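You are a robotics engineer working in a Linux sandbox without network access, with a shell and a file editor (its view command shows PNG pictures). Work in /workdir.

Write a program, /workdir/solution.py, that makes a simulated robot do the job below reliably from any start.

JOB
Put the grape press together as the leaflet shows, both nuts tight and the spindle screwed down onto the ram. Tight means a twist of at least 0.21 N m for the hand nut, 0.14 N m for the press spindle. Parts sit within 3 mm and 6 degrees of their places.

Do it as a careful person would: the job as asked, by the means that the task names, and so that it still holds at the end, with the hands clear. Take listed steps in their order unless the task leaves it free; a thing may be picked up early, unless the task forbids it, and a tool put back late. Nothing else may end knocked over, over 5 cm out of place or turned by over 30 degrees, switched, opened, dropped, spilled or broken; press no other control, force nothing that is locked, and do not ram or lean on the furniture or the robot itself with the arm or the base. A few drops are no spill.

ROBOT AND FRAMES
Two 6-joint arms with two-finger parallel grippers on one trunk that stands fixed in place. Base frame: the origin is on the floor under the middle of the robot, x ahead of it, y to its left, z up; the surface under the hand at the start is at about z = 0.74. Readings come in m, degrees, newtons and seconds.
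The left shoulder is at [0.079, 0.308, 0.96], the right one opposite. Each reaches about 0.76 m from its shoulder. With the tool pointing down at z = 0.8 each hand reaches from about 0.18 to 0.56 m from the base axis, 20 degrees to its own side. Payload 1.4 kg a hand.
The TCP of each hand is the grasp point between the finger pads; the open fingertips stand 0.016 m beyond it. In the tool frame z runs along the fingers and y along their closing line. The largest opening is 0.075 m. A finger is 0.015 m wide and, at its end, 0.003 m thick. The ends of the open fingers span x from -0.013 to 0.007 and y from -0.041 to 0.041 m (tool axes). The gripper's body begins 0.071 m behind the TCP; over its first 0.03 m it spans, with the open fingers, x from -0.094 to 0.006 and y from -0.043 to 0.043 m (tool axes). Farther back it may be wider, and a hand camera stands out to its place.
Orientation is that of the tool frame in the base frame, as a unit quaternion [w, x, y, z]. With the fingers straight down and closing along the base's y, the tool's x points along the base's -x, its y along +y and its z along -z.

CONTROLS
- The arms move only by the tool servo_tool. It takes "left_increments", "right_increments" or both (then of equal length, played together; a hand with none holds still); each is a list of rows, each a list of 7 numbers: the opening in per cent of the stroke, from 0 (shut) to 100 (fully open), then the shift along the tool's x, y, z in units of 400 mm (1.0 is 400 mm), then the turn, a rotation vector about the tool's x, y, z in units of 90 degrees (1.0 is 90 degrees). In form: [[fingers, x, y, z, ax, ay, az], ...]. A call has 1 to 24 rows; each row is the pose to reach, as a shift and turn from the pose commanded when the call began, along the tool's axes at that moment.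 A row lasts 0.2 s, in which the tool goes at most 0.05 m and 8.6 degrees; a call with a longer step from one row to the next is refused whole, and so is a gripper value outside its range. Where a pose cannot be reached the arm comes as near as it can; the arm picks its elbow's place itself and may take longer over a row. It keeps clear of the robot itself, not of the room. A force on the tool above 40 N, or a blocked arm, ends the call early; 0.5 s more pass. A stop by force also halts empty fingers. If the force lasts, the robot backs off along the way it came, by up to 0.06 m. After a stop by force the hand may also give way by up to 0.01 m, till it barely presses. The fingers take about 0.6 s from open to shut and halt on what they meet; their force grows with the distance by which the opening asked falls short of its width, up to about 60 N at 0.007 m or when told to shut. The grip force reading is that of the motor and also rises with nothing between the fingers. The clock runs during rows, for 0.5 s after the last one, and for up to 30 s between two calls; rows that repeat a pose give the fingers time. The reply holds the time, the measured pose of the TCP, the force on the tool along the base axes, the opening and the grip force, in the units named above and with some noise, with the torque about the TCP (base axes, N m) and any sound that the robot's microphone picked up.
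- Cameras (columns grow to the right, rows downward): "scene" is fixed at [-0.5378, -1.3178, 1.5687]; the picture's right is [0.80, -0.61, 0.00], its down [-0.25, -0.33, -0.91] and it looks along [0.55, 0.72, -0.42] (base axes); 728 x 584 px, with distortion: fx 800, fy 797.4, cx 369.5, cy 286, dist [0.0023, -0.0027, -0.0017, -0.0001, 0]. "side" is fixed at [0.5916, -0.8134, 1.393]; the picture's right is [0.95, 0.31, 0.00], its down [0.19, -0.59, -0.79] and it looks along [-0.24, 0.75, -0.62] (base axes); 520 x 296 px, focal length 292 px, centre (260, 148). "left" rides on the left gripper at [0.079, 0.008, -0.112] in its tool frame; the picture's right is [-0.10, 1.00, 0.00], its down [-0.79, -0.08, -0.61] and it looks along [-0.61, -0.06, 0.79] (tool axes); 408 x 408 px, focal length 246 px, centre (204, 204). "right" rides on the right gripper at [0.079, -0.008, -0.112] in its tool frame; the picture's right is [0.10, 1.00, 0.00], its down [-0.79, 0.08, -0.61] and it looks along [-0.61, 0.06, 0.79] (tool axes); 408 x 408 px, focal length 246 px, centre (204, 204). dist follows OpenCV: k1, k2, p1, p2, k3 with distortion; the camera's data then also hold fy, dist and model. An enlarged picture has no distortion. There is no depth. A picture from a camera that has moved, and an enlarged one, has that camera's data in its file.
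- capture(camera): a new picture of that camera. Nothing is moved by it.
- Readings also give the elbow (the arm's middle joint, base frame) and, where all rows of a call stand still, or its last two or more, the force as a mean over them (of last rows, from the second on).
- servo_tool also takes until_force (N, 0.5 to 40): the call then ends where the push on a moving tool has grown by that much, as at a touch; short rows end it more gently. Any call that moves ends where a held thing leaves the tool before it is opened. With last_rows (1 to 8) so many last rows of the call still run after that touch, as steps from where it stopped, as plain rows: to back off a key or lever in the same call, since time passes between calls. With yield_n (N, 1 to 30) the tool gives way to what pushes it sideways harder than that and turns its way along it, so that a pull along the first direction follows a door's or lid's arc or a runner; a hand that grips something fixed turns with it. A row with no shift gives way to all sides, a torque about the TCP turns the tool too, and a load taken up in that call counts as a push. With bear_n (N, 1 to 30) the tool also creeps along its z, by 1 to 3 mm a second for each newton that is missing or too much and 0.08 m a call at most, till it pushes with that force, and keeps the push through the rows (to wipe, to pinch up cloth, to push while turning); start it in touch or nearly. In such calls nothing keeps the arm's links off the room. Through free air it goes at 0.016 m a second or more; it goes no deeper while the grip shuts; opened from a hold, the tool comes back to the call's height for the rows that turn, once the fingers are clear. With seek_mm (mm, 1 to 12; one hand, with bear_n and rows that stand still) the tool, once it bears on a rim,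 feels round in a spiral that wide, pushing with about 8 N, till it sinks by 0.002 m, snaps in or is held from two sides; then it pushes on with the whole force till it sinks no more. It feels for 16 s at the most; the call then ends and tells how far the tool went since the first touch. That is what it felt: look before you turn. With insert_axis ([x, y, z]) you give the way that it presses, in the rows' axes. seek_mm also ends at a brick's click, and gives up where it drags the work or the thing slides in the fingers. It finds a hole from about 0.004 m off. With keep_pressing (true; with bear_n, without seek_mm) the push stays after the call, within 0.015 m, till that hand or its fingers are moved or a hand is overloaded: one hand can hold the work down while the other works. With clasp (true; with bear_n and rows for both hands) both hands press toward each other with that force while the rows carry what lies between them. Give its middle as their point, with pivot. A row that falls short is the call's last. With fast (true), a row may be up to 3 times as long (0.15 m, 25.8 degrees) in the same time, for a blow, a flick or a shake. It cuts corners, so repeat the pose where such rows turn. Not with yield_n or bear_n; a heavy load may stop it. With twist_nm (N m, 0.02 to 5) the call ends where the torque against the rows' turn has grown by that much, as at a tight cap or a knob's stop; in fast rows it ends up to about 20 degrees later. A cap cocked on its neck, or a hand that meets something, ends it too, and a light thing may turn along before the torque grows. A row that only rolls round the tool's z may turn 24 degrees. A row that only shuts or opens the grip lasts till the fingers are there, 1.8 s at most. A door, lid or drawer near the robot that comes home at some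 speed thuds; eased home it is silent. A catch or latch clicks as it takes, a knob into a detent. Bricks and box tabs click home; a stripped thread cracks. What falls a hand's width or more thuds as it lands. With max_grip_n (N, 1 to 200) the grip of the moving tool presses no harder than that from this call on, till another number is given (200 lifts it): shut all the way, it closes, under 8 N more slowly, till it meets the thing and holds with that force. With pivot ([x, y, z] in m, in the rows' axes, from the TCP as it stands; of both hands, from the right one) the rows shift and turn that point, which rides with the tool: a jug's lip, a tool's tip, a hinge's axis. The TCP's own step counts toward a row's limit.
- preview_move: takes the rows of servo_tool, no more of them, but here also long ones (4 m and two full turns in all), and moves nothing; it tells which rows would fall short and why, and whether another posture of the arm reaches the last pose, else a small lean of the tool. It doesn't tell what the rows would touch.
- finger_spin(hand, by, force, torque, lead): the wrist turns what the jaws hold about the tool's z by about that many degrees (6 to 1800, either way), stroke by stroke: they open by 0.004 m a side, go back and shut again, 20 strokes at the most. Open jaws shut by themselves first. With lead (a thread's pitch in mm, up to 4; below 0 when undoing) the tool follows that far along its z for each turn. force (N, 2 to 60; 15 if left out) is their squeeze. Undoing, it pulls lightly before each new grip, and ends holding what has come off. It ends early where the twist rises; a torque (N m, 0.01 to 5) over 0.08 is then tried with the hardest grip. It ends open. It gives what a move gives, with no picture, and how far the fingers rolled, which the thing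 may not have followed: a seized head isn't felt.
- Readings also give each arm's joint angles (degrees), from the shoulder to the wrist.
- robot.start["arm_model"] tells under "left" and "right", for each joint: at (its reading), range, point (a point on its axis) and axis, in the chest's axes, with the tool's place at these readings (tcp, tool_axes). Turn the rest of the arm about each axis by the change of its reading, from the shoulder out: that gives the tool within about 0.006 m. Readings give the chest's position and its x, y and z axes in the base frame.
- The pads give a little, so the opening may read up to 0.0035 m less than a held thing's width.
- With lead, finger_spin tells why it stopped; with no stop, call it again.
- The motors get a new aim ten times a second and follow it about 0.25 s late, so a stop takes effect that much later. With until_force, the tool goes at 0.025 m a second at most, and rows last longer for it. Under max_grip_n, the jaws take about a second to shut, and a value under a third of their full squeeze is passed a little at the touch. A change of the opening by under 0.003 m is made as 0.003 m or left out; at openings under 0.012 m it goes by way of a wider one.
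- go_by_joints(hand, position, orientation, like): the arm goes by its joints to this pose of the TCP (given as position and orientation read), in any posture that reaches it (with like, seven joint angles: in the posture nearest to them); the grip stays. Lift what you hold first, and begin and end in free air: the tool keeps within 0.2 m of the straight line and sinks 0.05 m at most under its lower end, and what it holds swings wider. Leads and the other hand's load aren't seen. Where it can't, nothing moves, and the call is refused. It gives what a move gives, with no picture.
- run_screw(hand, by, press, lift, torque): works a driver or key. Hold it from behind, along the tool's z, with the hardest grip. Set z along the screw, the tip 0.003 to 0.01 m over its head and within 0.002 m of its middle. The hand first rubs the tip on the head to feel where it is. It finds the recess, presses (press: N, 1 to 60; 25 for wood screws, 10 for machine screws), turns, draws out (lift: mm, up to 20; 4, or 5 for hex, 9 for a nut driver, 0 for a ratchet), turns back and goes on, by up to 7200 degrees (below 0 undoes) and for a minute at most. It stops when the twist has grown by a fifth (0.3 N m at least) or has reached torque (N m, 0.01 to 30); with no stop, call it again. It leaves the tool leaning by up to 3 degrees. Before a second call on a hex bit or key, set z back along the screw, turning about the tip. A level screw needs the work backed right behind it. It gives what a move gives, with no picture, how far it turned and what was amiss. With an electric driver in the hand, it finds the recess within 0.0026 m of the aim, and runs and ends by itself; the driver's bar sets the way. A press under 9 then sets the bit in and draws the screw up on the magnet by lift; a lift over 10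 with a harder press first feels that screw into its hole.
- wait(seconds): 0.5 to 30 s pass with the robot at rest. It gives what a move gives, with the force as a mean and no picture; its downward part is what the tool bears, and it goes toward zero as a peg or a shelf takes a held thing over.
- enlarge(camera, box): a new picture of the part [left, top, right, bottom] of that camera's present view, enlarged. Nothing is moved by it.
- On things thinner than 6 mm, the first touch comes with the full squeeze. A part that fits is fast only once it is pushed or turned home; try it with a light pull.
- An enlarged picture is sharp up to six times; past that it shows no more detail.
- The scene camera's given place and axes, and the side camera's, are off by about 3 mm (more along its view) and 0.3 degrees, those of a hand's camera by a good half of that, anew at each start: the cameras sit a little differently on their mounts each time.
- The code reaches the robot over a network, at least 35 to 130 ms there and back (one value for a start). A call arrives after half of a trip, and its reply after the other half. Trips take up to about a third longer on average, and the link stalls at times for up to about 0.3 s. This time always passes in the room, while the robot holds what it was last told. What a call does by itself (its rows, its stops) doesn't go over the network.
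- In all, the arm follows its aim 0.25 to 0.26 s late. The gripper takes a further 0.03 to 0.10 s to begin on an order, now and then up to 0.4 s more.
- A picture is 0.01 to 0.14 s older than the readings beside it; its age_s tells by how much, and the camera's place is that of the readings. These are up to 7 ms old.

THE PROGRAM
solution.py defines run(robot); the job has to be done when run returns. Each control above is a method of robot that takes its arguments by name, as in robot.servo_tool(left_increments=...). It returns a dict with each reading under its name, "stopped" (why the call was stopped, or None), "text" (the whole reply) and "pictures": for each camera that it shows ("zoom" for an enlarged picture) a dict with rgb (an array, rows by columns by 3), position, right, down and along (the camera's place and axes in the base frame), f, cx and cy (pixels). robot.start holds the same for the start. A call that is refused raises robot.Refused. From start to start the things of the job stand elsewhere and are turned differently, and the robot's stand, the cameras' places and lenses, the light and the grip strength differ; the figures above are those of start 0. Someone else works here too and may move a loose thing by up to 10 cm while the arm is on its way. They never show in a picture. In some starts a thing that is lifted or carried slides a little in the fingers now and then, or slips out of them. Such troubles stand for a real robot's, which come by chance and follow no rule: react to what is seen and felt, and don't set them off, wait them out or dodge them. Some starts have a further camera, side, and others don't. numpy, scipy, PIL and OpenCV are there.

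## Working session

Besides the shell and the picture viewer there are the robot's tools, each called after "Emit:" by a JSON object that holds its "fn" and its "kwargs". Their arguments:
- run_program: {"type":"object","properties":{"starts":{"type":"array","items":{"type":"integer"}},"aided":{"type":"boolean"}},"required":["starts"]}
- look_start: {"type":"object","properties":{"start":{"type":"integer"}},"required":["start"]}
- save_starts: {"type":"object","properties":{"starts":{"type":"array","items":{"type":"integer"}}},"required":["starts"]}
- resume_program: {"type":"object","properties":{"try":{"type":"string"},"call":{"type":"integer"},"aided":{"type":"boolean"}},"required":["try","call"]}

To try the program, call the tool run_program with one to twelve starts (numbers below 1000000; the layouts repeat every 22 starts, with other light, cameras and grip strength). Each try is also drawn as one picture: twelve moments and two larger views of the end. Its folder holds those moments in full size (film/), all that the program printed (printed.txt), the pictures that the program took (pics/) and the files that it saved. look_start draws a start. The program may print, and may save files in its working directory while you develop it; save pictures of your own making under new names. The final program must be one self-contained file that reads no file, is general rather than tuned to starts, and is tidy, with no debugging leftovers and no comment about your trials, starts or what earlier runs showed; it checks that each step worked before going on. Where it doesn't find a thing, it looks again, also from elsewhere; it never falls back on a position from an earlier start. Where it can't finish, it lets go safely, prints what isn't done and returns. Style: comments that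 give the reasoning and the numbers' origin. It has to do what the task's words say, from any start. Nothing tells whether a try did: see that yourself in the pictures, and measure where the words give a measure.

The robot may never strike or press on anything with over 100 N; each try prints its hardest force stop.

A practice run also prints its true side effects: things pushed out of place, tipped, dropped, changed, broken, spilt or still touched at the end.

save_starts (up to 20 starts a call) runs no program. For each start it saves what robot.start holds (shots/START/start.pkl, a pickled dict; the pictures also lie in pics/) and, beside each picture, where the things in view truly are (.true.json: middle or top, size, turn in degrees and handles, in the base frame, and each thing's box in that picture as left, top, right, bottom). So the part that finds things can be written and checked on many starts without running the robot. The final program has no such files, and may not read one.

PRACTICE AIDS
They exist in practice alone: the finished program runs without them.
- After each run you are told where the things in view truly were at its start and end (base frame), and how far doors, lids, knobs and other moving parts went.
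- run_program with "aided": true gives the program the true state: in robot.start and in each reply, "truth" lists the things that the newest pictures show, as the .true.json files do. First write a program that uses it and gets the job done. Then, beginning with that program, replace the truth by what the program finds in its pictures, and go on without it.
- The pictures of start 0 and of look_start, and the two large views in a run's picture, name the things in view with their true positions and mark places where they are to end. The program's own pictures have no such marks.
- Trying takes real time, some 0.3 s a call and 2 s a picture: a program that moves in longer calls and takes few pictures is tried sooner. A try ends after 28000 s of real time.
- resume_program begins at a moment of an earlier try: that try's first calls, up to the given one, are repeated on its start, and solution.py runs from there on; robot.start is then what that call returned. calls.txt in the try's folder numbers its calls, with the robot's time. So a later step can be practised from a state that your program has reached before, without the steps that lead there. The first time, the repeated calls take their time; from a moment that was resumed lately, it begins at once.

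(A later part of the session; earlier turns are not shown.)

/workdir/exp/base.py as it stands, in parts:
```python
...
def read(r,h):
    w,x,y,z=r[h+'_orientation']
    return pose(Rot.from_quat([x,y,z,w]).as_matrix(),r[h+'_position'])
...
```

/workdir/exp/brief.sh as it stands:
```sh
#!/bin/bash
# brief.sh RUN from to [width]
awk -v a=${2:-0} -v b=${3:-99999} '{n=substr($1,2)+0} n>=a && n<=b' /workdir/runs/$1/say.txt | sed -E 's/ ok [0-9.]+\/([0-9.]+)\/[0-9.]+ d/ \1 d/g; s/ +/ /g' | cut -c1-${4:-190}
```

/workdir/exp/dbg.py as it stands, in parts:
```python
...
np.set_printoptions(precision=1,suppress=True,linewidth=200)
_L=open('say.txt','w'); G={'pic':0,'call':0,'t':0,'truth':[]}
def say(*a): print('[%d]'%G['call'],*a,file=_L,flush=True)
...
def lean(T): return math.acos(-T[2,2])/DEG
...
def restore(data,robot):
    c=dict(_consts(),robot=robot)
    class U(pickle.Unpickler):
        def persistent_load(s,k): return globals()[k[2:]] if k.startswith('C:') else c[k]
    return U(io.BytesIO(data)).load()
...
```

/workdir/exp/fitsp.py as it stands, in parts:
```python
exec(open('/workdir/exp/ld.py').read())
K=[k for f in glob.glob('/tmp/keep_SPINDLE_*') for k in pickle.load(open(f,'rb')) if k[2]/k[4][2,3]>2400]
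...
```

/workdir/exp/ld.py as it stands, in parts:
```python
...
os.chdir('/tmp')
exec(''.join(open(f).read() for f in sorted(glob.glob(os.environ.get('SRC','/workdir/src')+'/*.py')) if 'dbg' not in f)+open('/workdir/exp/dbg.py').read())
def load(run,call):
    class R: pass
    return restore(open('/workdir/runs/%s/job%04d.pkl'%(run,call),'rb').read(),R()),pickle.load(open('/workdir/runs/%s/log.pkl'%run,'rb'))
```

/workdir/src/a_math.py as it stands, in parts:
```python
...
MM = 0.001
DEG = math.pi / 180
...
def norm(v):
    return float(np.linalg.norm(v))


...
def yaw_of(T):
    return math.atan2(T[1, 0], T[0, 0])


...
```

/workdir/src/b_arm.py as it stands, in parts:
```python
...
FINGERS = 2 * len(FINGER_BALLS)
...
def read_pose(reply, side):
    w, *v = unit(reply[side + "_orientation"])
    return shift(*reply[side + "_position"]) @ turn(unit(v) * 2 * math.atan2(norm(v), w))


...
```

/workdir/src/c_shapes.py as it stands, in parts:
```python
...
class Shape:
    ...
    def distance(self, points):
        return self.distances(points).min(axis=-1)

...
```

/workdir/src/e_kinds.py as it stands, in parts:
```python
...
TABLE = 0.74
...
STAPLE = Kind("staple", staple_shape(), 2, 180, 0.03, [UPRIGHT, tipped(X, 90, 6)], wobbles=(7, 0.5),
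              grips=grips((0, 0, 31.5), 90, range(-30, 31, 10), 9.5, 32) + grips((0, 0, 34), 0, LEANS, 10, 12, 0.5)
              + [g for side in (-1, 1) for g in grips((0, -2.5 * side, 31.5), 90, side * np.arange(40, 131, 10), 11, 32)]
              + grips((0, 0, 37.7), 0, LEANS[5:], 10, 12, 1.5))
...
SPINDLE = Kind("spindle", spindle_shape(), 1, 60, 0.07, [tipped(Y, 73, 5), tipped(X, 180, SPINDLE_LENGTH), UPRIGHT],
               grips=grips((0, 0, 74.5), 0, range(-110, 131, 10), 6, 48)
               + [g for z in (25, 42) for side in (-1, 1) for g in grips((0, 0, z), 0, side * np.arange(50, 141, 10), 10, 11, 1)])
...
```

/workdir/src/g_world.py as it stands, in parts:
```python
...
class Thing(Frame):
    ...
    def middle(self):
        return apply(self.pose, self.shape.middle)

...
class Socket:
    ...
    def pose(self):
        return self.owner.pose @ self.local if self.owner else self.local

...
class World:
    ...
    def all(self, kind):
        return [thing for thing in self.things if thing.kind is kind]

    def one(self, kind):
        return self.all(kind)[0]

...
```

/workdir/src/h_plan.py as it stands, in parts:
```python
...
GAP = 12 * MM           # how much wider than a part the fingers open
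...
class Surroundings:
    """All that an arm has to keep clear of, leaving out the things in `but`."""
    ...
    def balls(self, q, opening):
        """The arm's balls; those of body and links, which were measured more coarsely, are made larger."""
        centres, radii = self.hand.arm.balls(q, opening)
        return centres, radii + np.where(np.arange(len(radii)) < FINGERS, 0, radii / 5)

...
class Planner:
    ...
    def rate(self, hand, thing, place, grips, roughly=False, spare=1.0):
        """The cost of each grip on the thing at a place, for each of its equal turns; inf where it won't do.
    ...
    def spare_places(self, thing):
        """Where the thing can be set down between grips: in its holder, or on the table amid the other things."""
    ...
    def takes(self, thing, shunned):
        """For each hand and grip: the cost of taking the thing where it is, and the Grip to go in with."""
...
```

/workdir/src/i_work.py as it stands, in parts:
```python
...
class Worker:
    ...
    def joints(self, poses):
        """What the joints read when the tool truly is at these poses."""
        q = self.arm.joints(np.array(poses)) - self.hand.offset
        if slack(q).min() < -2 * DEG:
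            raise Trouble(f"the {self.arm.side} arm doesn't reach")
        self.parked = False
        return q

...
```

```bash
cd /workdir && exp/brief.sh 024_start6 55 112 150; echo; exp/brief.sh 024_start5 590 690 150
```

```text
[57] travel 1 (-0.0 0.8 -1.3|-0.0 0.1 0.4)
[60] travel 1 (-1.6 -1.0 4.5|-0.5 -0.7 -0.4)
[63] confirm spindle True 0.88/0.98/0.99 z 0.92/0.99 [ 567. -215. 781.] tilt 0 [-7.8 -5.5 0.1] 
[63] SURVEY missing []
[63] GOAL strainer dish
[63] SURVEY missing []
[64] travel 1 (1.4 1.1 2.5|-0.3 -0.1 0.6)
[64] PICK left strainer dish at [304.7 450.9 748.5] cost 0.0 t=206
[65] travel 1 (-1.4 0.1 -0.9|0.0 0.4 0.2)
[67] study dish 1.00 d2.1, z:dish 1.00 d0.1 tilt0
[69] settle (1.3 1.7 1.2|0.4 -0.3 0.1) 1 (-0.8 -1.2 0.4|-0.5 0.0 -0.3)
[71] study dish 1.00 d0.5, z:dish 1.00 d0.1 tilt0
[71] settle (-0.9 -1.4 0.5|-0.4 0.1 -0.2) 0 (-0.9 -1.4 0.5|-0.4 0.1 -0.2)
[73] settle (3.5 3.1 0.9|0.7 -0.3 0.5) 1 (-0.6 -0.2 -0.2|-0.1 -0.0 0.5)
[76] STOP stopped in row 3 (left hand): the held thing left the tool; the commanded pose is now the measured one
[76] TROUBLE the left arm was stopped: stopped in row 3 (left hand): the held thing left the tool; the commanded pose is now the measured one
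[78] LOSE strainer dish [303.9 450.1 782. ]
[78] GOAL strainer dish
[79] travel 1 (-0.7 -2.1 1.6|-0.4 -0.3 -0.0)
[82] confirm strainer dish True 1.00/0.76/0.98 z 1.00/0.98 [296. 449. 749.] tilt 0 [-2.7 -2.9 0.7] 
[82] SURVEY missing []
[82] PICK left strainer dish at [296.4 449.1 748.5] cost 0.0 t=224
[83] travel 1 (-2.2 -1.9 -1.4|-0.3 0.6 -0.2)
[85] study dish 1.00 d0.5, z:dish 1.00 d0.2 tilt0
[86] settle (-0.9 -0.1 -1.6|0.1 0.7 -0.4) 0 (-0.9 -0.1 -1.6|0.1 0.7 -0.4)
[88] study dish 1.00 d0.9, z:dish 1.00 d0.2 tilt0
[88] settle (-0.8 1.1 -1.5|0.2 0.6 -0.3) 0 (-0.8 1.1 -1.5|0.2 0.6 -0.3)
[90] settle (3.5 1.4 2.2|0.6 -0.5 0.2) 1 (-1.0 0.2 0.2|0.3 0.1 0.2)
[94] study dish 1.00 d4.1, z:dish 1.00 d0.1 tilt0
[94] held (3.0 0.5 -0.7|0.2 -0.4 -0.0) open 2.5 tilt 0
[94] PUT left strainer dish pan [490.8 225.8 752.1] t=236
[96] travel 2 (0.4 0.5 -2.1|-0.1 0.1 -0.1)
[98] study pan 0.95 d6.3, dish 1.00 d0.1, z:pan 0.97 d0.6, z:dish 1.00 d0.0 miss(-5.1 -3.3 82.8|0.0 -0.4 -0.0) err[ 0.7 0.2 -1.7] t0
[99] settle (1.5 0.0 1.9|0.1 -0.3 0.1) 0 (1.5 0.0 1.9|0.1 -0.3 0.1)
[101] study pan 0.95 d1.8, dish 1.00 d0.0, z:pan 0.95 d0.1, z:dish 1.00 d0.0 miss(-2.3 1.4 23.1|0.2 0.2 -0.0) err[ 0. 0.2 -1.4] t0
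[105] creep [ 0. -0. 14.] 4 lag 0.4 (0.5 0.7 0.4|-0.0 0.0 0.1)
[107] study pan 0.92 d0.2, dish 1.00 d0.0, z:pan 0.90 d0.1, z:dish 1.00 d0.1 miss(0.2 -0.4 11.0|-0.1 0.1 -0.0) err[ 0.9 0.3 -1.5] t0
[110] creep [ 0. -0. 9.] 3 lag -0.3 (-1.0 -1.1 -0.3|-0.2 0.2 0.0)
[112] study pan 0.92 d1.0, dish 1.00 d0.0, z:pan 0.90 d0.2, z:dish 1.00 d0.1 miss(-0.2 0.5 1.6|0.1 0.2 -0.0) err[ 1. -0.6 -0.9] t0

[590] study pan 0.91 d0.8, tube 0.94 d0.2, z:pan 0.96 d0.1, z:tube 0.95 d0.1 miss(0.3 -0.7 0.1|0.2 0.0 -0.0) err[ 0.3 -0.7 -0.4] t0
[591] GOAL crossbar
[591] SURVEY missing []
[591] PICK left crossbar at [372.1 -47.5 750.9] cost 0.1 t=674
[593] travel 2 (-0.7 -1.2 -1.0|-0.1 -0.2 0.1)
[595] study cros 1.00 d1.6, z:cros 1.00 d0.5 tilt0
[597] settle (-1.7 1.5 -0.6|0.2 0.4 -0.3) 1 (0.4 -0.6 0.1|-0.1 0.1 -0.1)
[599] study cros 0.99 d0.9, z:cros 1.00 d0.4 tilt0
[599] settle (1.0 -0.8 0.9|-0.3 -0.0 -0.0) 0 (1.0 -0.8 0.9|-0.3 -0.0 -0.0)
[600] settle (-0.6 0.5 0.1|0.1 -0.0 0.2) 0 (-0.6 0.5 0.1|0.1 -0.0 0.2)
[605] study cros 0.98 d1.1, z:cros 0.99 d0.4 tilt2
[605] held (-1.5 0.0 0.8|-31.5 3.1 -177.0) open 30.0 tilt 9
[605] PUT left crossbar None [465. 355. 740.] t=688
[606] STOP stopped in row 5 (left hand): the held thing left the tool; the commanded pose is now the measured one
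[606] TROUBLE the left arm was stopped: stopped in row 5 (left hand): the held thing left the tool; the commanded pose is now the measured one
[608] LOSE crossbar [406.2 -14. 834.3]
[608] GOAL crossbar
[609] travel 1 (1.4 -0.6 3.6|1.0 -0.5 -0.4)
[610] travel 1 (0.2 -1.2 -0.4|0.1 0.1 0.6)
[613] confirm crossbar True 0.98/1.00/1.00 z 0.98/1.00 [371. -41. 751.] tilt 0 [ 1.5 -2.1 0.4] 
[613] SURVEY missing []
[614] travel 1 (-1.8 0.2 3.8|-1.2 0.5 -0.4)
[614] PICK left crossbar at [370.7 -41. 751. ] cost 0.1 t=710
[616] travel 2 (-1.1 -0.0 0.6|0.1 0.2 -0.2)
[618] study cros 1.00 d1.0, z:cros 1.00 d0.5 tilt0
[619] settle (-0.6 -0.0 -1.5|0.1 -0.0 0.1) 0 (-0.6 -0.0 -1.5|0.1 -0.0 0.1)
[621] study cros 1.00 d0.7, z:cros 1.00 d0.4 tilt0
[621] settle (0.1 0.6 -1.4|0.1 0.1 0.2) 0 (0.1 0.6 -1.4|0.1 0.1 0.2)
[624] settle (0.1 -1.3 0.6|-0.1 0.0 0.2) 2 (-0.1 0.4 0.5|0.1 -0.0 -0.2)
[629] study cros 0.99 d2.2, z:cros 1.00 d0.2 tilt1
[629] held (-1.7 0.1 1.1|31.4 0.3 177.1) open 30.0 tilt 9
[629] PUT left crossbar None [465. 355. 740.] t=726
[632] travel 3 (-3.0 -2.6 -3.1|-0.2 0.9 -0.2)
[634] study cros 1.00 d0.1, z:cros 1.00 d0.0 miss(3.3 -1.0 22.2|-0.6 -0.5 -0.3)
[635] settle (1.2 1.8 3.1|0.1 -0.3 0.2) 0 (1.2 1.8 3.1|0.1 -0.3 0.2)
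[637] study cros 1.00 d0.1, z:cros 1.00 d0.0 miss(2.6 -0.5 21.7|-0.3 -0.3 -0.1)
[638] settle (1.1 1.5 2.6|0.1 -0.4 0.4) 0 (1.1 1.5 2.6|0.1 -0.4 0.4)
[640] study cros 1.00 d0.0, z:cros 1.00 d0.0 miss(2.0 -0.2 3.7|-0.2 -0.2 -0.4)
[642] creep [0. 0. 7.] 2 lag 0.2 (-1.2 -1.1 0.2|-0.1 0.3 -0.2)
[642] lower True (-1.2 -1.1 -0.8|-0.1 0.3 -0.2)
[647] study cros 1.00 d2.0, z:cros 1.00 d0.5 miss(2.3 0.9 -1.1|-0.7 -0.0 -0.4)
[648] PICK left crossbar at [464.7 352.5 749.9] cost 3.9 t=748
[650] travel 2 (0.4 -1.3 -1.3|-0.6 -0.0 0.0)
[652] study cros 1.00 d0.8, z:cros 1.00 d0.5 tilt0
[653] settle (-1.0 0.6 0.6|0.3 0.1 -0.1) 0 (-1.0 0.6 0.6|0.3 0.1 -0.1)
[655] study cros 1.00 d0.2, z:cros 0.99 d0.2 tilt0
[655] settle (-0.9 1.0 1.1|0.2 0.1 -0.1) 0 (-0.9 1.0 1.1|0.2 0.1 -0.1)
[658] settle (0.1 2.7 0.3|0.2 0.0 0.1) 2 (-0.2 -0.5 -0.8|0.3 0.1 -0.2)
[663] study cros 0.99 d2.0, z:cros 0.97 d0.2 tilt3
[663] held (-0.7 -0.0 -1.9|0.7 -0.2 0.8) open 29.7 tilt 28
[663] PUT left crossbar pan [568.2 151.2 865.5] t=766
[665] travel 2 (-2.0 4.2 -12.0|2.2 1.1 -0.3)
[667] study pan 0.95 d1.9, cros 0.95 d0.1, z:pan 0.96 d0.2, z:cros 0.96 d0.1 miss(7.4 9.4 54.0|1.0 -2.7 -0.6) err[-0.4 0.1 0. ] t3
[670] TROUBLE something holds the left arm up
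[673] GOAL crossbar
[673] SURVEY missing []
[673] PUT left crossbar pan [568.3 151.2 865.5] t=784
[674] travel 1 (-3.7 2.2 -12.1|1.3 1.8 -0.2)
[676] study pan 0.97 d0.4, cros 0.95 d0.0, z:pan 0.97 d0.1, z:cros 0.96 d0.0 miss(6.9 10.5 56.9|1.5 -1.7 -0.0) err[ 0. 0. -0.1] t2
[681] settle (0.8 -2.9 7.4|-1.2 -0.7 0.0) 4 (-0.4 -1.8 3.2|-1.0 0.1 -0.3)
[683] study pan 0.94 d1.1, cros 0.98 d0.1, z:pan 0.95 d0.1, z:cros 0.95 d0.1 miss(4.3 -1.1 50.7|-0.1 -1.1 0.3) err[ 0.3 -0.4 -1.3] t2
[685] settle (-0.5 -4.0 4.4|-1.2 0.0 -0.3) 2 (-1.2 -1.1 -0.4|-0.1 0.2 -0.4)
[688] creep [-0. 0. 8.] 3 lag -1.6 (-0.0 -0.2 -1.6|0.1 -0.0 -0.0)
[690] study pan 0.96 d0.4, cros 0.96 d0.0, z:pan 0.96 d0.1, z:cros 0.96 d0.0 miss(0.3 0.0 45.5|-0.0 -0.3 -0.0) err[ 0.2 -0.2 -0.5] t1
```

```bash
cd /workdir && exp/brief.sh 024_start2 215 334 150 | grep -v "settle\|travel"; python3 - <<'E'
import pickle
L=pickle.load(open('/workdir/runs/024_start6/log.pkl','rb'))
for i in (75,1027,1091,1092,1093):
    n,k,r=L[i]; print(i+1,n,len(k.get('left_increments',k.get('right_increments',[]))),r['text'][:900].replace('\n',' | '))
E
```

```text
[218] study half 0.94 d4.6, z:half 0.94 d0.1 miss(-0.5 -1.1 -1.0|-0.0 0.2 -0.1)
[219] PICK left basket half at [498.8 390.4 781.4] cost 0.9 t=257
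[222] study half 0.95 d2.4, z:half 0.95 d0.3 tilt0
[227] study half 0.98 d0.6, z:half 0.97 d0.3 tilt0
[234] study half 0.98 d2.9, z:half 0.97 d0.1 tilt1
[234] held (1.0 1.0 -1.1|0.7 -0.4 -1.6) open 7.1 tilt 20
[234] PUT left basket half pan [545.8 153.6 752.1] t=270
[238] study pan 0.94 d2.4, half 0.96 d0.1, z:pan 0.92 d0.1, z:half 0.97 d0.1 miss(12.3 -2.7 149.0|-0.7 -0.1 0.4) err[-0.6 -0.7 -0.4] t1
[241] study pan 0.94 d1.7, half 0.97 d0.0, z:pan 0.92 d0.1, z:half 0.97 d0.0 miss(12.2 -1.6 97.6|-0.4 0.2 0.1) err[-0.4 -1. 0. ] t0
[244] study pan 0.97 d2.2, half 0.97 d0.1, z:pan 0.97 d0.3, z:half 0.97 d0.0 miss(11.6 -0.5 27.6|-0.3 0.2 -0.3) err[ 0. -1.1 0. ] t0
[248] creep [ 0. 0. 12.5] 4 lag -0.5 (-1.2 0.3 -0.5|-0.1 0.3 0.1)
[250] study pan 0.97 d0.2, half 0.96 d0.0, z:pan 0.97 d0.2, z:half 0.97 d0.0 miss(14.0 -0.5 13.2|0.1 -0.4 -0.0) err[-0.1 -0.5 -0.1] t1
[255] creep [-11.9 1.3 -0. ] 4 lag 0.1 (-0.1 0.3 -1.0|0.1 0.2 0.2)
[257] study pan 0.98 d0.5, half 0.96 d0.0, z:pan 0.98 d0.1, z:half 0.97 d0.0 miss(1.0 -0.8 13.1|-0.0 -0.3 0.2) err[ 0.2 -1.2 -0.2] t0
[264] creep [ 0. 0. 12.5] 4 lag -0.5 (-0.7 -0.7 -0.4|0.2 0.0 0.1)
[266] study pan 0.96 d1.9, half 0.95 d0.1, z:pan 0.99 d0.1, z:half 0.95 d0.0 miss(0.9 -2.3 1.5|-0.1 -0.3 0.3) err[-0.2 -0.6 0.1] t0
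[273] creep [0. 0. 3.] 1 lag 2.1 (0.2 -0.2 2.1|-0.0 -0.1 0.1)
[273] lower True (0.2 -0.2 1.1|-0.0 -0.1 0.1)
[278] study pan 0.95 d1.2, half 0.95 d1.7, z:pan 0.96 d0.4, z:half 0.97 d0.2 miss(-0.3 -1.8 0.7|-0.3 -0.3 0.4) err[-0.3 -0.8 0.3] t0
[279] GOAL staple
[279] SURVEY missing []
[281] PICK right staple at [694.5 -60.2 758.6] cost 1.1 t=322
[283] LOSE staple [733. -67.1 746. ]
[284] study stap 0.99 d2.8, stap GONE 0.47/0.68/0.07 d0.0, z:stap 0.95 d0.5 tilt0
[284] TROUBLE something has been moved
[285] GOAL staple
[289] confirm staple False 0.52/0.73/0.66 z 0.52/0.93 [704. -60. 746.] tilt 90 [ 2.5 -4.9 -13. ] WRONG
[294] confirm staple False 0.54/0.88/0.99 z 0.72/0.94 [ 570. -217. 759.] tilt 0 [-26. 10.7 12.6] 
[295] confirm staple False 0.80/0.75/0.98 z 0.52/0.93 [729. -73. 746.] tilt 90 [ 26.9 -18.4 -13. ] 
[300] confirm staple True 1.00/0.97/0.99 z 0.95/0.99 [ 585. -232. 746.] tilt 90 [-10.8 -4.4 -0.1] 
[300] SURVEY missing []
[300] PICK right staple at [ 585.1 -232.4 746. ] cost 0.6 t=353
[303] study stap 0.93 d0.9, z:stap 0.91 d0.2 tilt90
[306] study stap 0.93 d0.7, z:stap 0.96 d0.5 tilt90
[313] study stap 0.94 d2.1, z:stap 0.97 d0.5 tilt90
[313] held (-13.2 0.1 19.9|156.0 -0.5 89.3) open 30.8 tilt 30
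[313] PUT right staple None [325. 180. 740.] t=372
[317] study stap 0.99 d0.1, z:stap 0.98 d0.1 miss(0.8 5.6 15.6|1.2 0.5 -0.1)
[320] study stap 0.99 d0.0, z:stap 0.99 d0.1 miss(0.7 0.6 23.0|0.1 -0.0 -0.4)
[325] study stap 1.00 d0.0, z:stap 0.99 d0.0 miss(-2.4 0.5 4.6|0.1 0.4 -0.4)
[327] creep [0. 0. 7.] 2 lag 0.9 (0.7 0.9 0.9|0.2 -0.1 0.0)
[327] lower True (0.7 0.9 -0.1|0.2 -0.1 0.0)
[332] study stap 1.00 d0.4, z:stap 0.98 d0.2 miss(-0.6 -1.4 -0.1|-0.1 -0.2 0.3)
[332] TROUBLE no staple can be brought to its place
[333] GOAL staple
[333] SURVEY missing []
[333] TROUBLE no staple can be brought to its place
[334] GOAL staple
[334] SURVEY missing []
[334] TROUBLE no staple can be brought to its place
76 servo_tool 3 time_s: 218.9 | left_position: [0.2585, 0.4269, 0.7982] | left_orientation: [0.001, 0.86, -0.51, 0.002] | left_ft_force: [0.3, 0.2, -1.1] | left_ft_torque: [-0.03, 0.02, 0.06] | left_opening: 0.0 | left_grasp_force: 37.7 | left_joint angles: [-43.2, 10.4, 0.0, 139.3, 30.3, 89.7, 75.4] | left_elbow: [0.1089, 0.3459, 1.2201] | right_position: [0.161, -0.4797, 1.0338] | right_orientation: [0.095, 0.515, 0.851, -0.04] | right_ft_force: [1.7, 0.4, 0.6] | right_ft_torque: [-0.02, 0.01, -0.06] | right_opening: 0.009 | right_grasp_force: 0.1 | right_joint angles: [-62.1, -14.1, 0.0, 103.7, 78.7, 88.4, 0.4] | right_elbow: [0.039, -0.2612, 1.2161] | left joints allow a turn about the tool's z of: [210.0, -40.0] | chest position: [0.0001, 0.0, 0.96] | chest axes: [[1.0, 0.0, 0.0], [0.0, 1.0, 0.0], [0.0, 0.0, 1.0]] | stopped in row 3 (left hand): the held thing left the tool; the commanded pose is now the measured one
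1028 servo_tool 7 time_s: 1464.3 | left_position: [0.1537, 0.4785, 1.0305] | left_orientation: [0.083, -0.501, 0.86, 0.045] | left_ft_force: [0.4, 1.1, -0.1] | left_ft_torque: [0.02, 0.0, 0.01] | left_opening: 0.0551 | left_grasp_force: 0.0 | left_joint angles: [-62.4, -14.4, 0.0, 104.6, 79.0, 89.4, -1.9] | left_elbow: [0.0391, 0.2599, 1.2161] | right_position: [0.5697, -0.2117, 0.896] | right_orientation: [0.596, -0.106, 0.792, 0.081] | right_ft_force: [-0.2, -0.9, -1.9] | right_ft_torque: [0.02, -0.05, 0.01] | right_opening: 0.0 | right_grasp_force: 39.2 | right_joint angles: [7.6, 26.1, 0.0, 127.2, -47.1, 82.4, -2.1] | right_elbow: [0.1951, -0.2821, 1.1971] | right joints allow a turn about the tool's z of: [120.0, -110.0] | chest position: [0.0001, 0.0, 0.96] | chest axes: [[1.0, 0.0, 0.0], [0.0, 1.0, 0.0], [0.0, 0.0, 1.0]] | stopped in row 6 (right hand): the held thing left the tool; the commanded pose is now the measured one
1092 go_by_joints 0 time_s: 1549.6 | left_position: [0.4172, 0.0706, 0.7631] | left_orientation: [0.476, 0.253, 0.834, -0.117] | left_ft_force: [-10.1, 7.4, 32.8] | left_ft_torque: [2.81, 4.58, -0.17] | left_opening: 0.0724 | left_grasp_force: 0.0 | left_joint angles: [33.9, 37.4, 0.0, 142.2, -58.3, 92.7, -1.4] | left_elbow: [0.21, 0.1999, 1.17] | right_position: [0.158, -0.4796, 1.0361] | right_orientation: [0.098, 0.513, 0.851, -0.049] | right_ft_force: [1.7, -0.3, 0.3] | right_ft_torque: [-0.03, 0.04, 0.05] | right_opening: 0.0608 | right_grasp_force: 0.0 | right_joint angles: [-62.2, -15.0, 0.0, 103.8, 78.7, 89.0, 0.1] | right_elbow: [0.0379, -0.2569, 1.2151] | chest position: [-0.0004, 0.0, 0.96] | chest axes: [[1.0, 0.0, 0.0005], [0.0, 1.0, 0.0], [-0.0005, 0.0, 1.0]]
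1093 go_by_joints 0 time_s: 1550.5 | left_position: [0.4167, 0.072, 0.7625] | left_orientation: [0.472, 0.255, 0.836, -0.116] | left_ft_force: [-0.1, 0.0, 0.3] | left_ft_torque: [0.13, 0.17, 0.09] | left_opening: 0.0724 | left_grasp_force: 0.1 | left_joint angles: [33.7, 37.1, 0.0, 142.1, -57.4, 92.6, -1.6] | left_elbow: [0.2091, 0.1999, 1.1709] | right_position: [0.158, -0.4798, 1.0361] | right_orientation: [0.097, 0.513, 0.852, -0.05] | right_ft_force: [0.2, 0.2, 0.2] | right_ft_torque: [0.0, 0.0, 0.01] | right_opening: 0.0608 | right_grasp_force: 0.0 | right_joint angles: [-62.2, -15.0, 0.0, 103.7, 78.7, 89.1, 0.0] | right_elbow: [0.0379, -0.2569, 1.2151] | chest position: [0.0001, 0.0, 0.96] | chest axes: [[1.0, 0.0, 0.0], [0.0, 1.0, 0.0], [0.0, 0.0, 1.0]] | stops so far: 1, the hardest at 50 N | stopped (left hand): the force on the tool passed its limit at 50 N (the readings are from after the stop); the commanded pose is now the measured o
1094 go_by_joints 0 time_s: 1551.3 | left_position: [0.4177, 0.0704, 0.764] | left_orientation: [0.477, 0.254, 0.833, -0.118] | left_ft_force: [-4.1, 3.8, 9.3] | left_ft_torque: [0.85, 1.38, -0.14] | left_opening: 0.0724 | left_grasp_force: 0.1 | left_joint angles: [33.9, 37.2, 0.0, 142.1, -58.0, 92.6, -1.5] | left_elbow: [0.2089, 0.2001, 1.1701] | right_position: [0.158, -0.4797, 1.0361] | right_orientation: [0.097, 0.513, 0.852, -0.05] | right_ft_force: [-0.4, 0.4, -0.1] | right_ft_torque: [0.03, -0.03, 0.03] | right_opening: 0.0608 | right_grasp_force: 0.0 | right_joint angles: [-62.2, -15.0, 0.0, 103.8, 78.7, 89.1, 0.0] | right_elbow: [0.0379, -0.2569, 1.2151] | chest position: [-0.0, 0.0, 0.96] | chest axes: [[1.0, 0.0, 0.0002], [0.0, 1.0, 0.0], [-0.0002, 0.0, 1.0]] | stops so far: 1, the hardest at 50 N
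```

```bash
cd /workdir && cat exp/ld.py exp/t_plan.py; cat > /tmp/i2.py <<'E'
exec(open('/workdir/exp/ld.py').read())
exec(open('/workdir/exp/dbg.py').read().replace("open('say.txt','w')","open('/tmp/say.txt','w')"))
class R: pass
job=restore(open('/workdir/runs/024_start2/job0333.pkl','rb').read(),R()); w=job.world; p=job.planner
for goal in job.steps[2]:
    print('goal',goal.pose[:3,3]/MM,yaw_of(goal.pose)/DEG)
    for h in w.hands:
        c=p.rate(h,w.all(STAPLE)[0],goal,STAPLE.grips).min(axis=1); print(h.arm.side,[(i,round(x,1)) for i,x in enumerate(c.tolist()) if x<99])
for t in w.all(STAPLE):
    print(t.middle/MM,t.socket, yaw_of(t.pose)/DEG)
    for h in w.hands:
        c=p.rate(h,t,t.place,STAPLE.grips).min(axis=1); print(h.arm.side,[(i,round(x,1)) for i,x in enumerate(c.tolist()) if x<99])
    print([(i,round(float(c),1)) for i,(c,g) in enumerate(p.takes(t,[])) if c<99])
print(len(STAPLE.grips))
E
python3 /tmp/i2.py
```

```text
import glob,os,sys
os.chdir('/tmp')
exec(''.join(open(f).read() for f in sorted(glob.glob(os.environ.get('SRC','/workdir/src')+'/*.py')) if 'dbg' not in f)+open('/workdir/exp/dbg.py').read())
def load(run,call):
    class R: pass
    return restore(open('/workdir/runs/%s/job%04d.pkl'%(run,call),'rb').read(),R()),pickle.load(open('/workdir/runs/%s/log.pkl'%run,'rb'))
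exec(open('/workdir/exp/t_det.py').read().split('class Fake')[0])
def truth(s):
    T={}
    for k in (s,s+22):
        for f in glob.glob(f'/workdir/shots/{k}/pics/*.true.json'):
            for x in json.load(open(f))['things']:
                if not any(t['name']==x['name'] and norm(np.subtract(t['centre'],x['centre']))<.02 for t in T.values()): T[len(T)]=x
    return list(T.values())
def pose_of(t):
    kind=NAMES[t['name']]; c=np.array(CEN[kind])*MM if kind in CEN else kind.shape.middle
    rest=min(kind.rests,key=lambda r:abs(math.acos(np.clip(r[2,2],-1,1))/DEG-t['tilt']))
    P=turn(Z*t['yaw']*DEG)@rest
    d=np.array(t['centre'])-apply(P,c); d[2]=TABLE
    return shift(*d)@P
class R: pass
def world_of(s):
    r=R(); r.start=pickle.load(open(f'/workdir/shots/{s}/start.pkl','rb')); w=World(r)
    park=np.array([50,-14.46,107.1,77.36,0,0])*DEG
    for h in w.hands: h.arm.q=park*[h.arm.sign,1,1,1,1,1]
    T=sorted(truth(s),key=lambda t:KINDS.index(NAMES[t['name']]))
    for t in T:
        kind=NAMES[t['name']]; th=next(x for x in w.all(kind) if not x.known); P=pose_of(t); so=None
        if 45<t['tilt']<120:
            V=[(View.of(p),camera_pose(p)) for k in (s,s+22) for c,p in pickle.load(open(f'/workdir/shots/{k}/start.pkl','rb'))['pictures'].items() if c in('side','scene')]
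            def sc(Q): return sum((lambda e,c:(e+c).max())(*scan(v,kind.shape,inv(C)@Q,3)) for v,C in V)
            P=max((pose_of(dict(t,yaw=y)) for y in range(0,360,6)),key=sc)
        if kind is TUBE:
            P[2,3]=TABLE+.016
            if w.one(TUBE_STAND).known: so=min(w.racks[:2],key=lambda r:norm(r.pose[:3,3]-P[:3,3]))
        w.suppose(th,P,so); th.found=True
    if not w.one(LEAFLET).known:
        p=w.one(PAN).pose[:3,3]; H=w.one(HOLDER)
    return w
if __name__=='__main__':
  for s in map(int,sys.argv[1:]):
    w=world_of(s); pl=Planner(w); out=[]; t0=time.time(); pan=w.one(PAN)
    for step in leaflet_steps(w):
        for goal in sorted(step, key=lambda goal: -apply(goal.pose, goal.kind.shape.middle)[0]):
            thread=goal; goal=getattr(goal,"start",goal)
            def cost(t):
                try: return pl.route(t,goal)[3]
                except Trouble: return 1e9
            c=[t for t in w.all(goal.kind) if t.root is not pan]
            th=min(c,key=lambda t:cost(t) if t.known else 2e9) if len(c)>1 else c[0]; o=''
            if not th.known: out.append('?'); continue
            try:
                for leg in range(4):
                    hand,g,place,c=pl.route(th,goal); lean=math.atan2(-(inv(placed(0,0,0,0))@g.pose)[:3,0]@Z,-g.pose[2,2])/DEG
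                    o+='%s%d%s%s'%(hand.arm.side[0],round(lean),'m'*(g.square is not g),'/%.1f'%c if not leg else '')+(' ' if place is goal else 'r>' if place.owner else '>' if place.pose[2,2]>.99 else '_>')
                    w.suppose(th,place.pose,place if place.owner else None)
                    if place is goal: break
                if thread is not goal:
                    h,g,a=pl.strokes(th,thread); o+='[%s%d,%d] '%(h.arm.side[0],round(math.atan2(-g.pose[2,0],-g.pose[2,2])/DEG),(a[0]-a[-1])/DEG+.5)
            except Trouble as e: o+='FAIL '; w.suppose(th,goal.pose,goal)
            out.append(goal.kind.name.split()[-1][:3].upper()+':'+o)
    print(s,'%.0fs'%(time.time()-t0),''.join(out),flush=True)
goal [554.2 230.5 807.7] 170.51556619670646
left []
right []
goal [537.9  77.4 808.3] 170.21575237033252
left [(0, 4.3), (1, 4.0), (30, 3.5), (31, 4.5)]
right [(31, 2.1), (32, 2.1), (33, 2.2)]
[692.3 -58.7 758.9] None 117.20846176187644
left []
right []
[(16, 17.7), (17, 14.0), (18, 11.0), (44, 18.9), (45, 14.9), (46, 11.5), (78, 4.5), (79, 8.5), (80, 13.0)]
[326.2 180.9 758.6] None 150.257287983138
left [(0, 1.3), (1, 0.9), (2, 0.4), (3, 0.0), (4, 0.1), (5, 0.3), (6, 0.4), (12, 1.3), (13, 0.6), (14, 0.7), (15, 0.8), (20, 1.8), (30, 1.8), (40, 2.3), (41, 1.6), (42, 1.7), (43, 1.8)]
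right [(5, 0.7), (6, 0.3), (30, 0.4), (31, 0.5), (32, 0.6)]
[(0, 1.3), (1, 0.9), (2, 0.4), (3, 0.0), (4, 0.1), (5, 0.3), (6, 0.4), (12, 1.3), (13, 0.6), (14, 0.7), (15, 0.8), (20, 1.8), (30, 1.8), (40, 2.3), (41, 1.6), (42, 1.7), (43, 1.8), (53, 0.7), (54, 0.3), (78, 0.4), (79, 0.5), (80, 0.6)]
48
```

View /workdir/runs/024_start2/film.png

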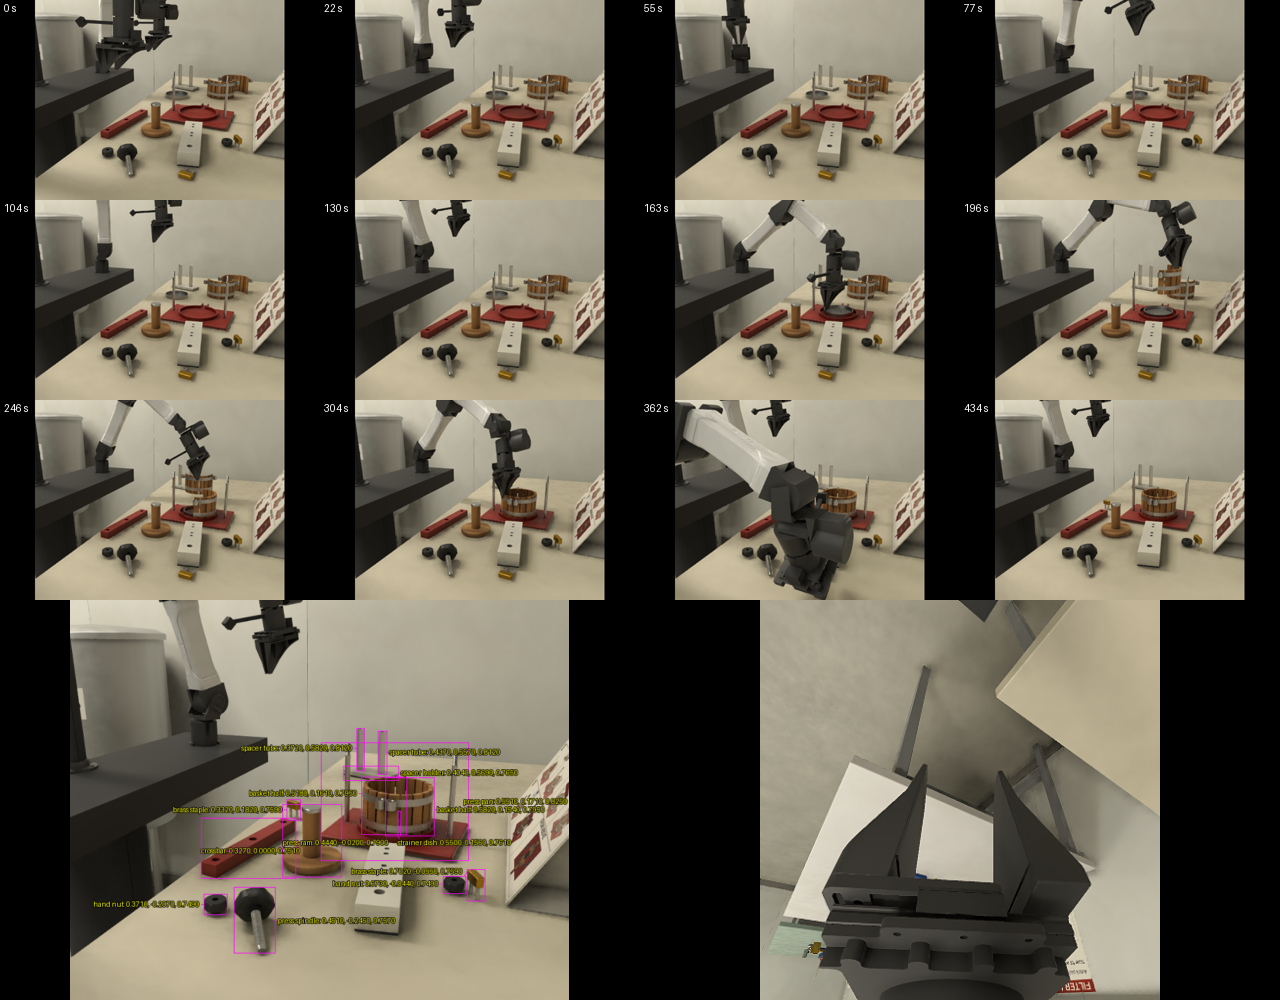

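```bash
cd /workdir && cat > /tmp/i3.py <<'E'
exec(open('/workdir/exp/ld.py').read())
for snap,calls in((1096,(1091,1092,1094,1100,1101,1105,1106,1110,1111,1112)),(1114,(1124,1125,1126,1127,1128)),(1130,(1138,1139))):
    job,L=load('024_start6',snap); w=job.world; h=w.hands[0]
    for c in calls:
        r=L[c-1][2]; q=h.arm.joints(read_pose(r,'left'))+h.offset; ce,ra=h.arm.balls(q,r['left_opening']); z=ce[:,2]-ra-TABLE
        print(c,L[c-1][0],'body %.1f (%d) finger %.1f'%(z[FINGERS:].min()/MM,z[FINGERS:].argmin(),z[:FINGERS].min()/MM),r['left_ft_force'],'spindle z %.1f'%(w.one(SPINDLE).middle[2]/MM))
for run in('024_start0','024_start5','024_start6','024_start2'):
    L=pickle.load(open('/workdir/runs/%s/log.pkl'%run,'rb'))
    F=np.array([(i+1,norm(r[k['hand']+'_ft_force'])) for i,(n,k,r) in enumerate(L) if n=='go_by_joints'])
    print(run,np.percentile(F[:,1],[50,90,99]),[(int(a),round(b)) for a,b in F.tolist() if b>13][:30])
E
python3 /tmp/i3.py; exp/brief.sh 024_start5 1440 1460 150;  exp/brief.sh 024_start5 2100 2130 150
```

```text
1091 servo_tool body -1.8 (24) finger 8.5 [-10.3, 6.9, 31.4] spindle z 756.3
1092 go_by_joints body -1.5 (24) finger 7.6 [-10.1, 7.4, 32.8] spindle z 756.3
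1094 go_by_joints body -1.0 (24) finger 8.5 [-4.1, 3.8, 9.3] spindle z 756.3
1100 servo_tool body 35.1 (24) finger 38.3 [0.0, 0.2, -0.2] spindle z 756.3
1101 go_by_joints body 35.0 (24) finger 38.0 [0.0, 0.4, -1.1] spindle z 756.3
1105 go_by_joints body 36.7 (24) finger 36.4 [0.8, -0.1, -1.1] spindle z 756.3
1106 go_by_joints body 30.3 (24) finger 26.7 [-0.5, 0.0, 0.7] spindle z 756.3
1110 servo_tool body 15.9 (24) finger 19.4 [-0.8, 1.4, 0.9] spindle z 756.3
1111 go_by_joints body 18.8 (24) finger 18.0 [0.4, -0.5, -1.7] spindle z 756.3
1112 go_by_joints body 17.0 (24) finger 21.9 [-0.3, -1.1, 1.1] spindle z 756.3
1124 servo_tool body 40.7 (24) finger 16.6 [-0.9, 0.0, 0.9] spindle z 756.4
1125 go_by_joints body 42.8 (24) finger 15.6 [-0.7, 0.4, -0.4] spindle z 756.4
1126 go_by_joints body 44.3 (24) finger 15.5 [0.6, -0.8, -1.3] spindle z 756.4
1127 go_by_joints body 42.7 (24) finger 12.5 [-0.4, 0.2, 0.4] spindle z 756.4
1128 go_by_joints body 43.8 (24) finger 19.9 [0.2, 0.8, -0.9] spindle z 756.4
1138 servo_tool body 67.2 (24) finger 16.1 [0.2, 0.7, -0.2] spindle z 756.5
1139 go_by_joints body 69.7 (24) finger 14.2 [0.6, -0.1, -0.9] spindle z 756.5
024_start0 [1.3 2.9 6.1] []
024_start5 [2.4 4.6 8.4] []
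024_start6 [1.7 3.3 7.1] [(1092, 35)]
024_start2 [1.8 3.2 3.8] []
[1444] settle (0.7 0.5 -1.4|0.0 -0.0 0.1) 6 (-0.0 0.5 -1.5|0.1 0.1 -0.1)
[1446] creep [-0. -0. 21.] 2 lag 21.6 (3.6 -1.5 21.6|-0.5 -1.4 0.1)
[1446] lower False (3.6 -1.5 20.6|-0.5 -1.4 0.1)
[1448] settle (0.6 1.0 3.2|-0.1 -0.2 -0.0) 0 (0.6 1.0 3.2|-0.1 -0.2 -0.0)
[1450] study cros 0.99 d0.3, spin 0.84 d0.1, z:cros 1.00 d0.5, z:spin 0.87 d0.1 miss(-2.8 -1.7 24.0|-0.1 0.4 0.0) err[1.9 5.8 4.5] t1
[1453] creep [-0. -0. 8.] 3 lag -2.5 (-2.0 0.3 -2.5|0.2 0.6 -0.1)
[1455] study cros 0.99 d0.1, spin 0.85 d0.0, z:cros 1.00 d0.1, z:spin 0.86 d0.0 miss(-4.3 -2.0 17.3|-0.2 0.7 0.0) err[2.5 4.9 3.8] t1
[1458] TROUBLE something holds the left arm up
[2105] settle (1.7 -0.5 -1.7|-0.1 0.2 -0.0) 6 (-1.3 0.0 -1.7|0.2 0.3 -0.2)
[2107] creep [ 0.1 -0. 21. ] 2 lag 21.1 (0.3 -1.0 21.1|-0.2 -0.8 -0.1)
[2107] lower False (0.3 -1.0 20.1|-0.2 -0.8 -0.1)
[2110] settle (2.3 -0.8 5.1|-0.3 -1.0 -0.2) 1 (0.6 0.4 -2.4|0.3 0.2 -0.1)
[2112] study cros 0.98 d0.5, spin 0.88 d0.2, z:cros 1.00 d0.1, z:spin 0.87 d0.1 miss(-1.3 -1.9 30.2|-0.1 -0.4 -0.0) err[2. 4.3 4.7] t0
[2115] creep [ 0. -0. 8.] 3 lag 5.2 (-0.6 0.5 5.2|-0.1 -0.6 0.1)
[2119] settle (3.4 -0.1 15.5|-0.6 -2.5 -0.1) 2 (1.6 0.0 -1.4|0.2 -0.0 0.1)
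[2121] study cros 0.98 d0.4, spin 0.83 d0.0, z:cros 1.00 d0.2, z:spin 0.83 d0.1 miss(-0.9 -1.2 30.0|-0.0 -0.6 -0.0) err[2.5 5.6 4.5] t3
[2121] TROUBLE the left arm doesn't reach
[2124] GOAL spindle
[2124] SURVEY missing []
[2124] TROUBLE no spindle can be brought to its place
[2124] TROUBLE there is no place to set the spindle down
[2126] TROUBLE there is no place to set the spindle down
[2128] TROUBLE there is no place to set the spindle down
```

```bash
cd /workdir && cat > /tmp/i4.py <<'E'
exec(open('/workdir/exp/ld.py').read())
job,L=load('024_start5',2124); w=job.world; t=w.one(SPINDLE); h=t.parent; p=job.planner
g=t.grip; print(np.round(g.pose,3)*[1,1,1,1000],g.width)
pl=p.spare_places(t); print(len(pl))
print(p.rate(h,t,job.steps[-1][0].start,[g],True,.4).min(), sum(p.rate(h,t,x,[g],True,.4).min()<99 for x in pl[::5]))
q=h.q[None]; a=Surroundings(w,h,[t]); ce,ra=a.balls(q,g.width+GAP); print(a.distance(ce,ra,[(t.shape,t.pose)]))
E
python3 /tmp/i4.py
```

```text
[[  -0.9   -0.     0.4    1. ]
 [   0.     1.     0.    -0. ]
 [  -0.4    0.    -0.9   79. ]
 [   0.     0.     0.  1000. ]] 0.0492
586
inf 42
[0.]
```

```bash
cd /workdir && cat >> /tmp/i4.py <<'E'
for x in [x for x in pl[::25] if p.rate(h,t,x,[g],True,.4).min()<99]:
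    c=p.rate(h,t,x,[g],True,.4)[0]; T=x.pose@t.kind.turns[c.argmin()]@g.pose; q=h.arm.joints(T[None]); ce,ra=a.balls(q,g.width+GAP); z=(ce[0,:,2]-ra-TABLE)/MM
    print('tilt %.0f'%lean(T),'fing %.1f body %.1f (%d)'%(z[:FINGERS].min(),z[FINGERS:].min(),z[FINGERS:].argmin()),a.distance(ce,ra,[(t.shape,x.pose)])/MM,a.distance(ce,ra,a.solids)/MM, p.rate(h,t,x,[g],False,.4).min())
E
python3 /tmp/i4.py | tail -8
```

```text
inf 42
[0.]
tilt 48 fing -16.6 body -8.0 (15) [6.3] [-36.1] inf
tilt 47 fing -8.5 body 0.4 (12) [6.3] [-0.5] inf
tilt 47 fing -8.5 body 0.4 (12) [6.3] [-0.1] inf
tilt 51 fing -21.3 body -13.9 (12) [6.3] [30.] inf
tilt 51 fing -21.3 body -13.9 (12) [6.3] [-44.7] inf
tilt 51 fing -21.3 body -13.9 (12) [6.3] [-47.] inf
```

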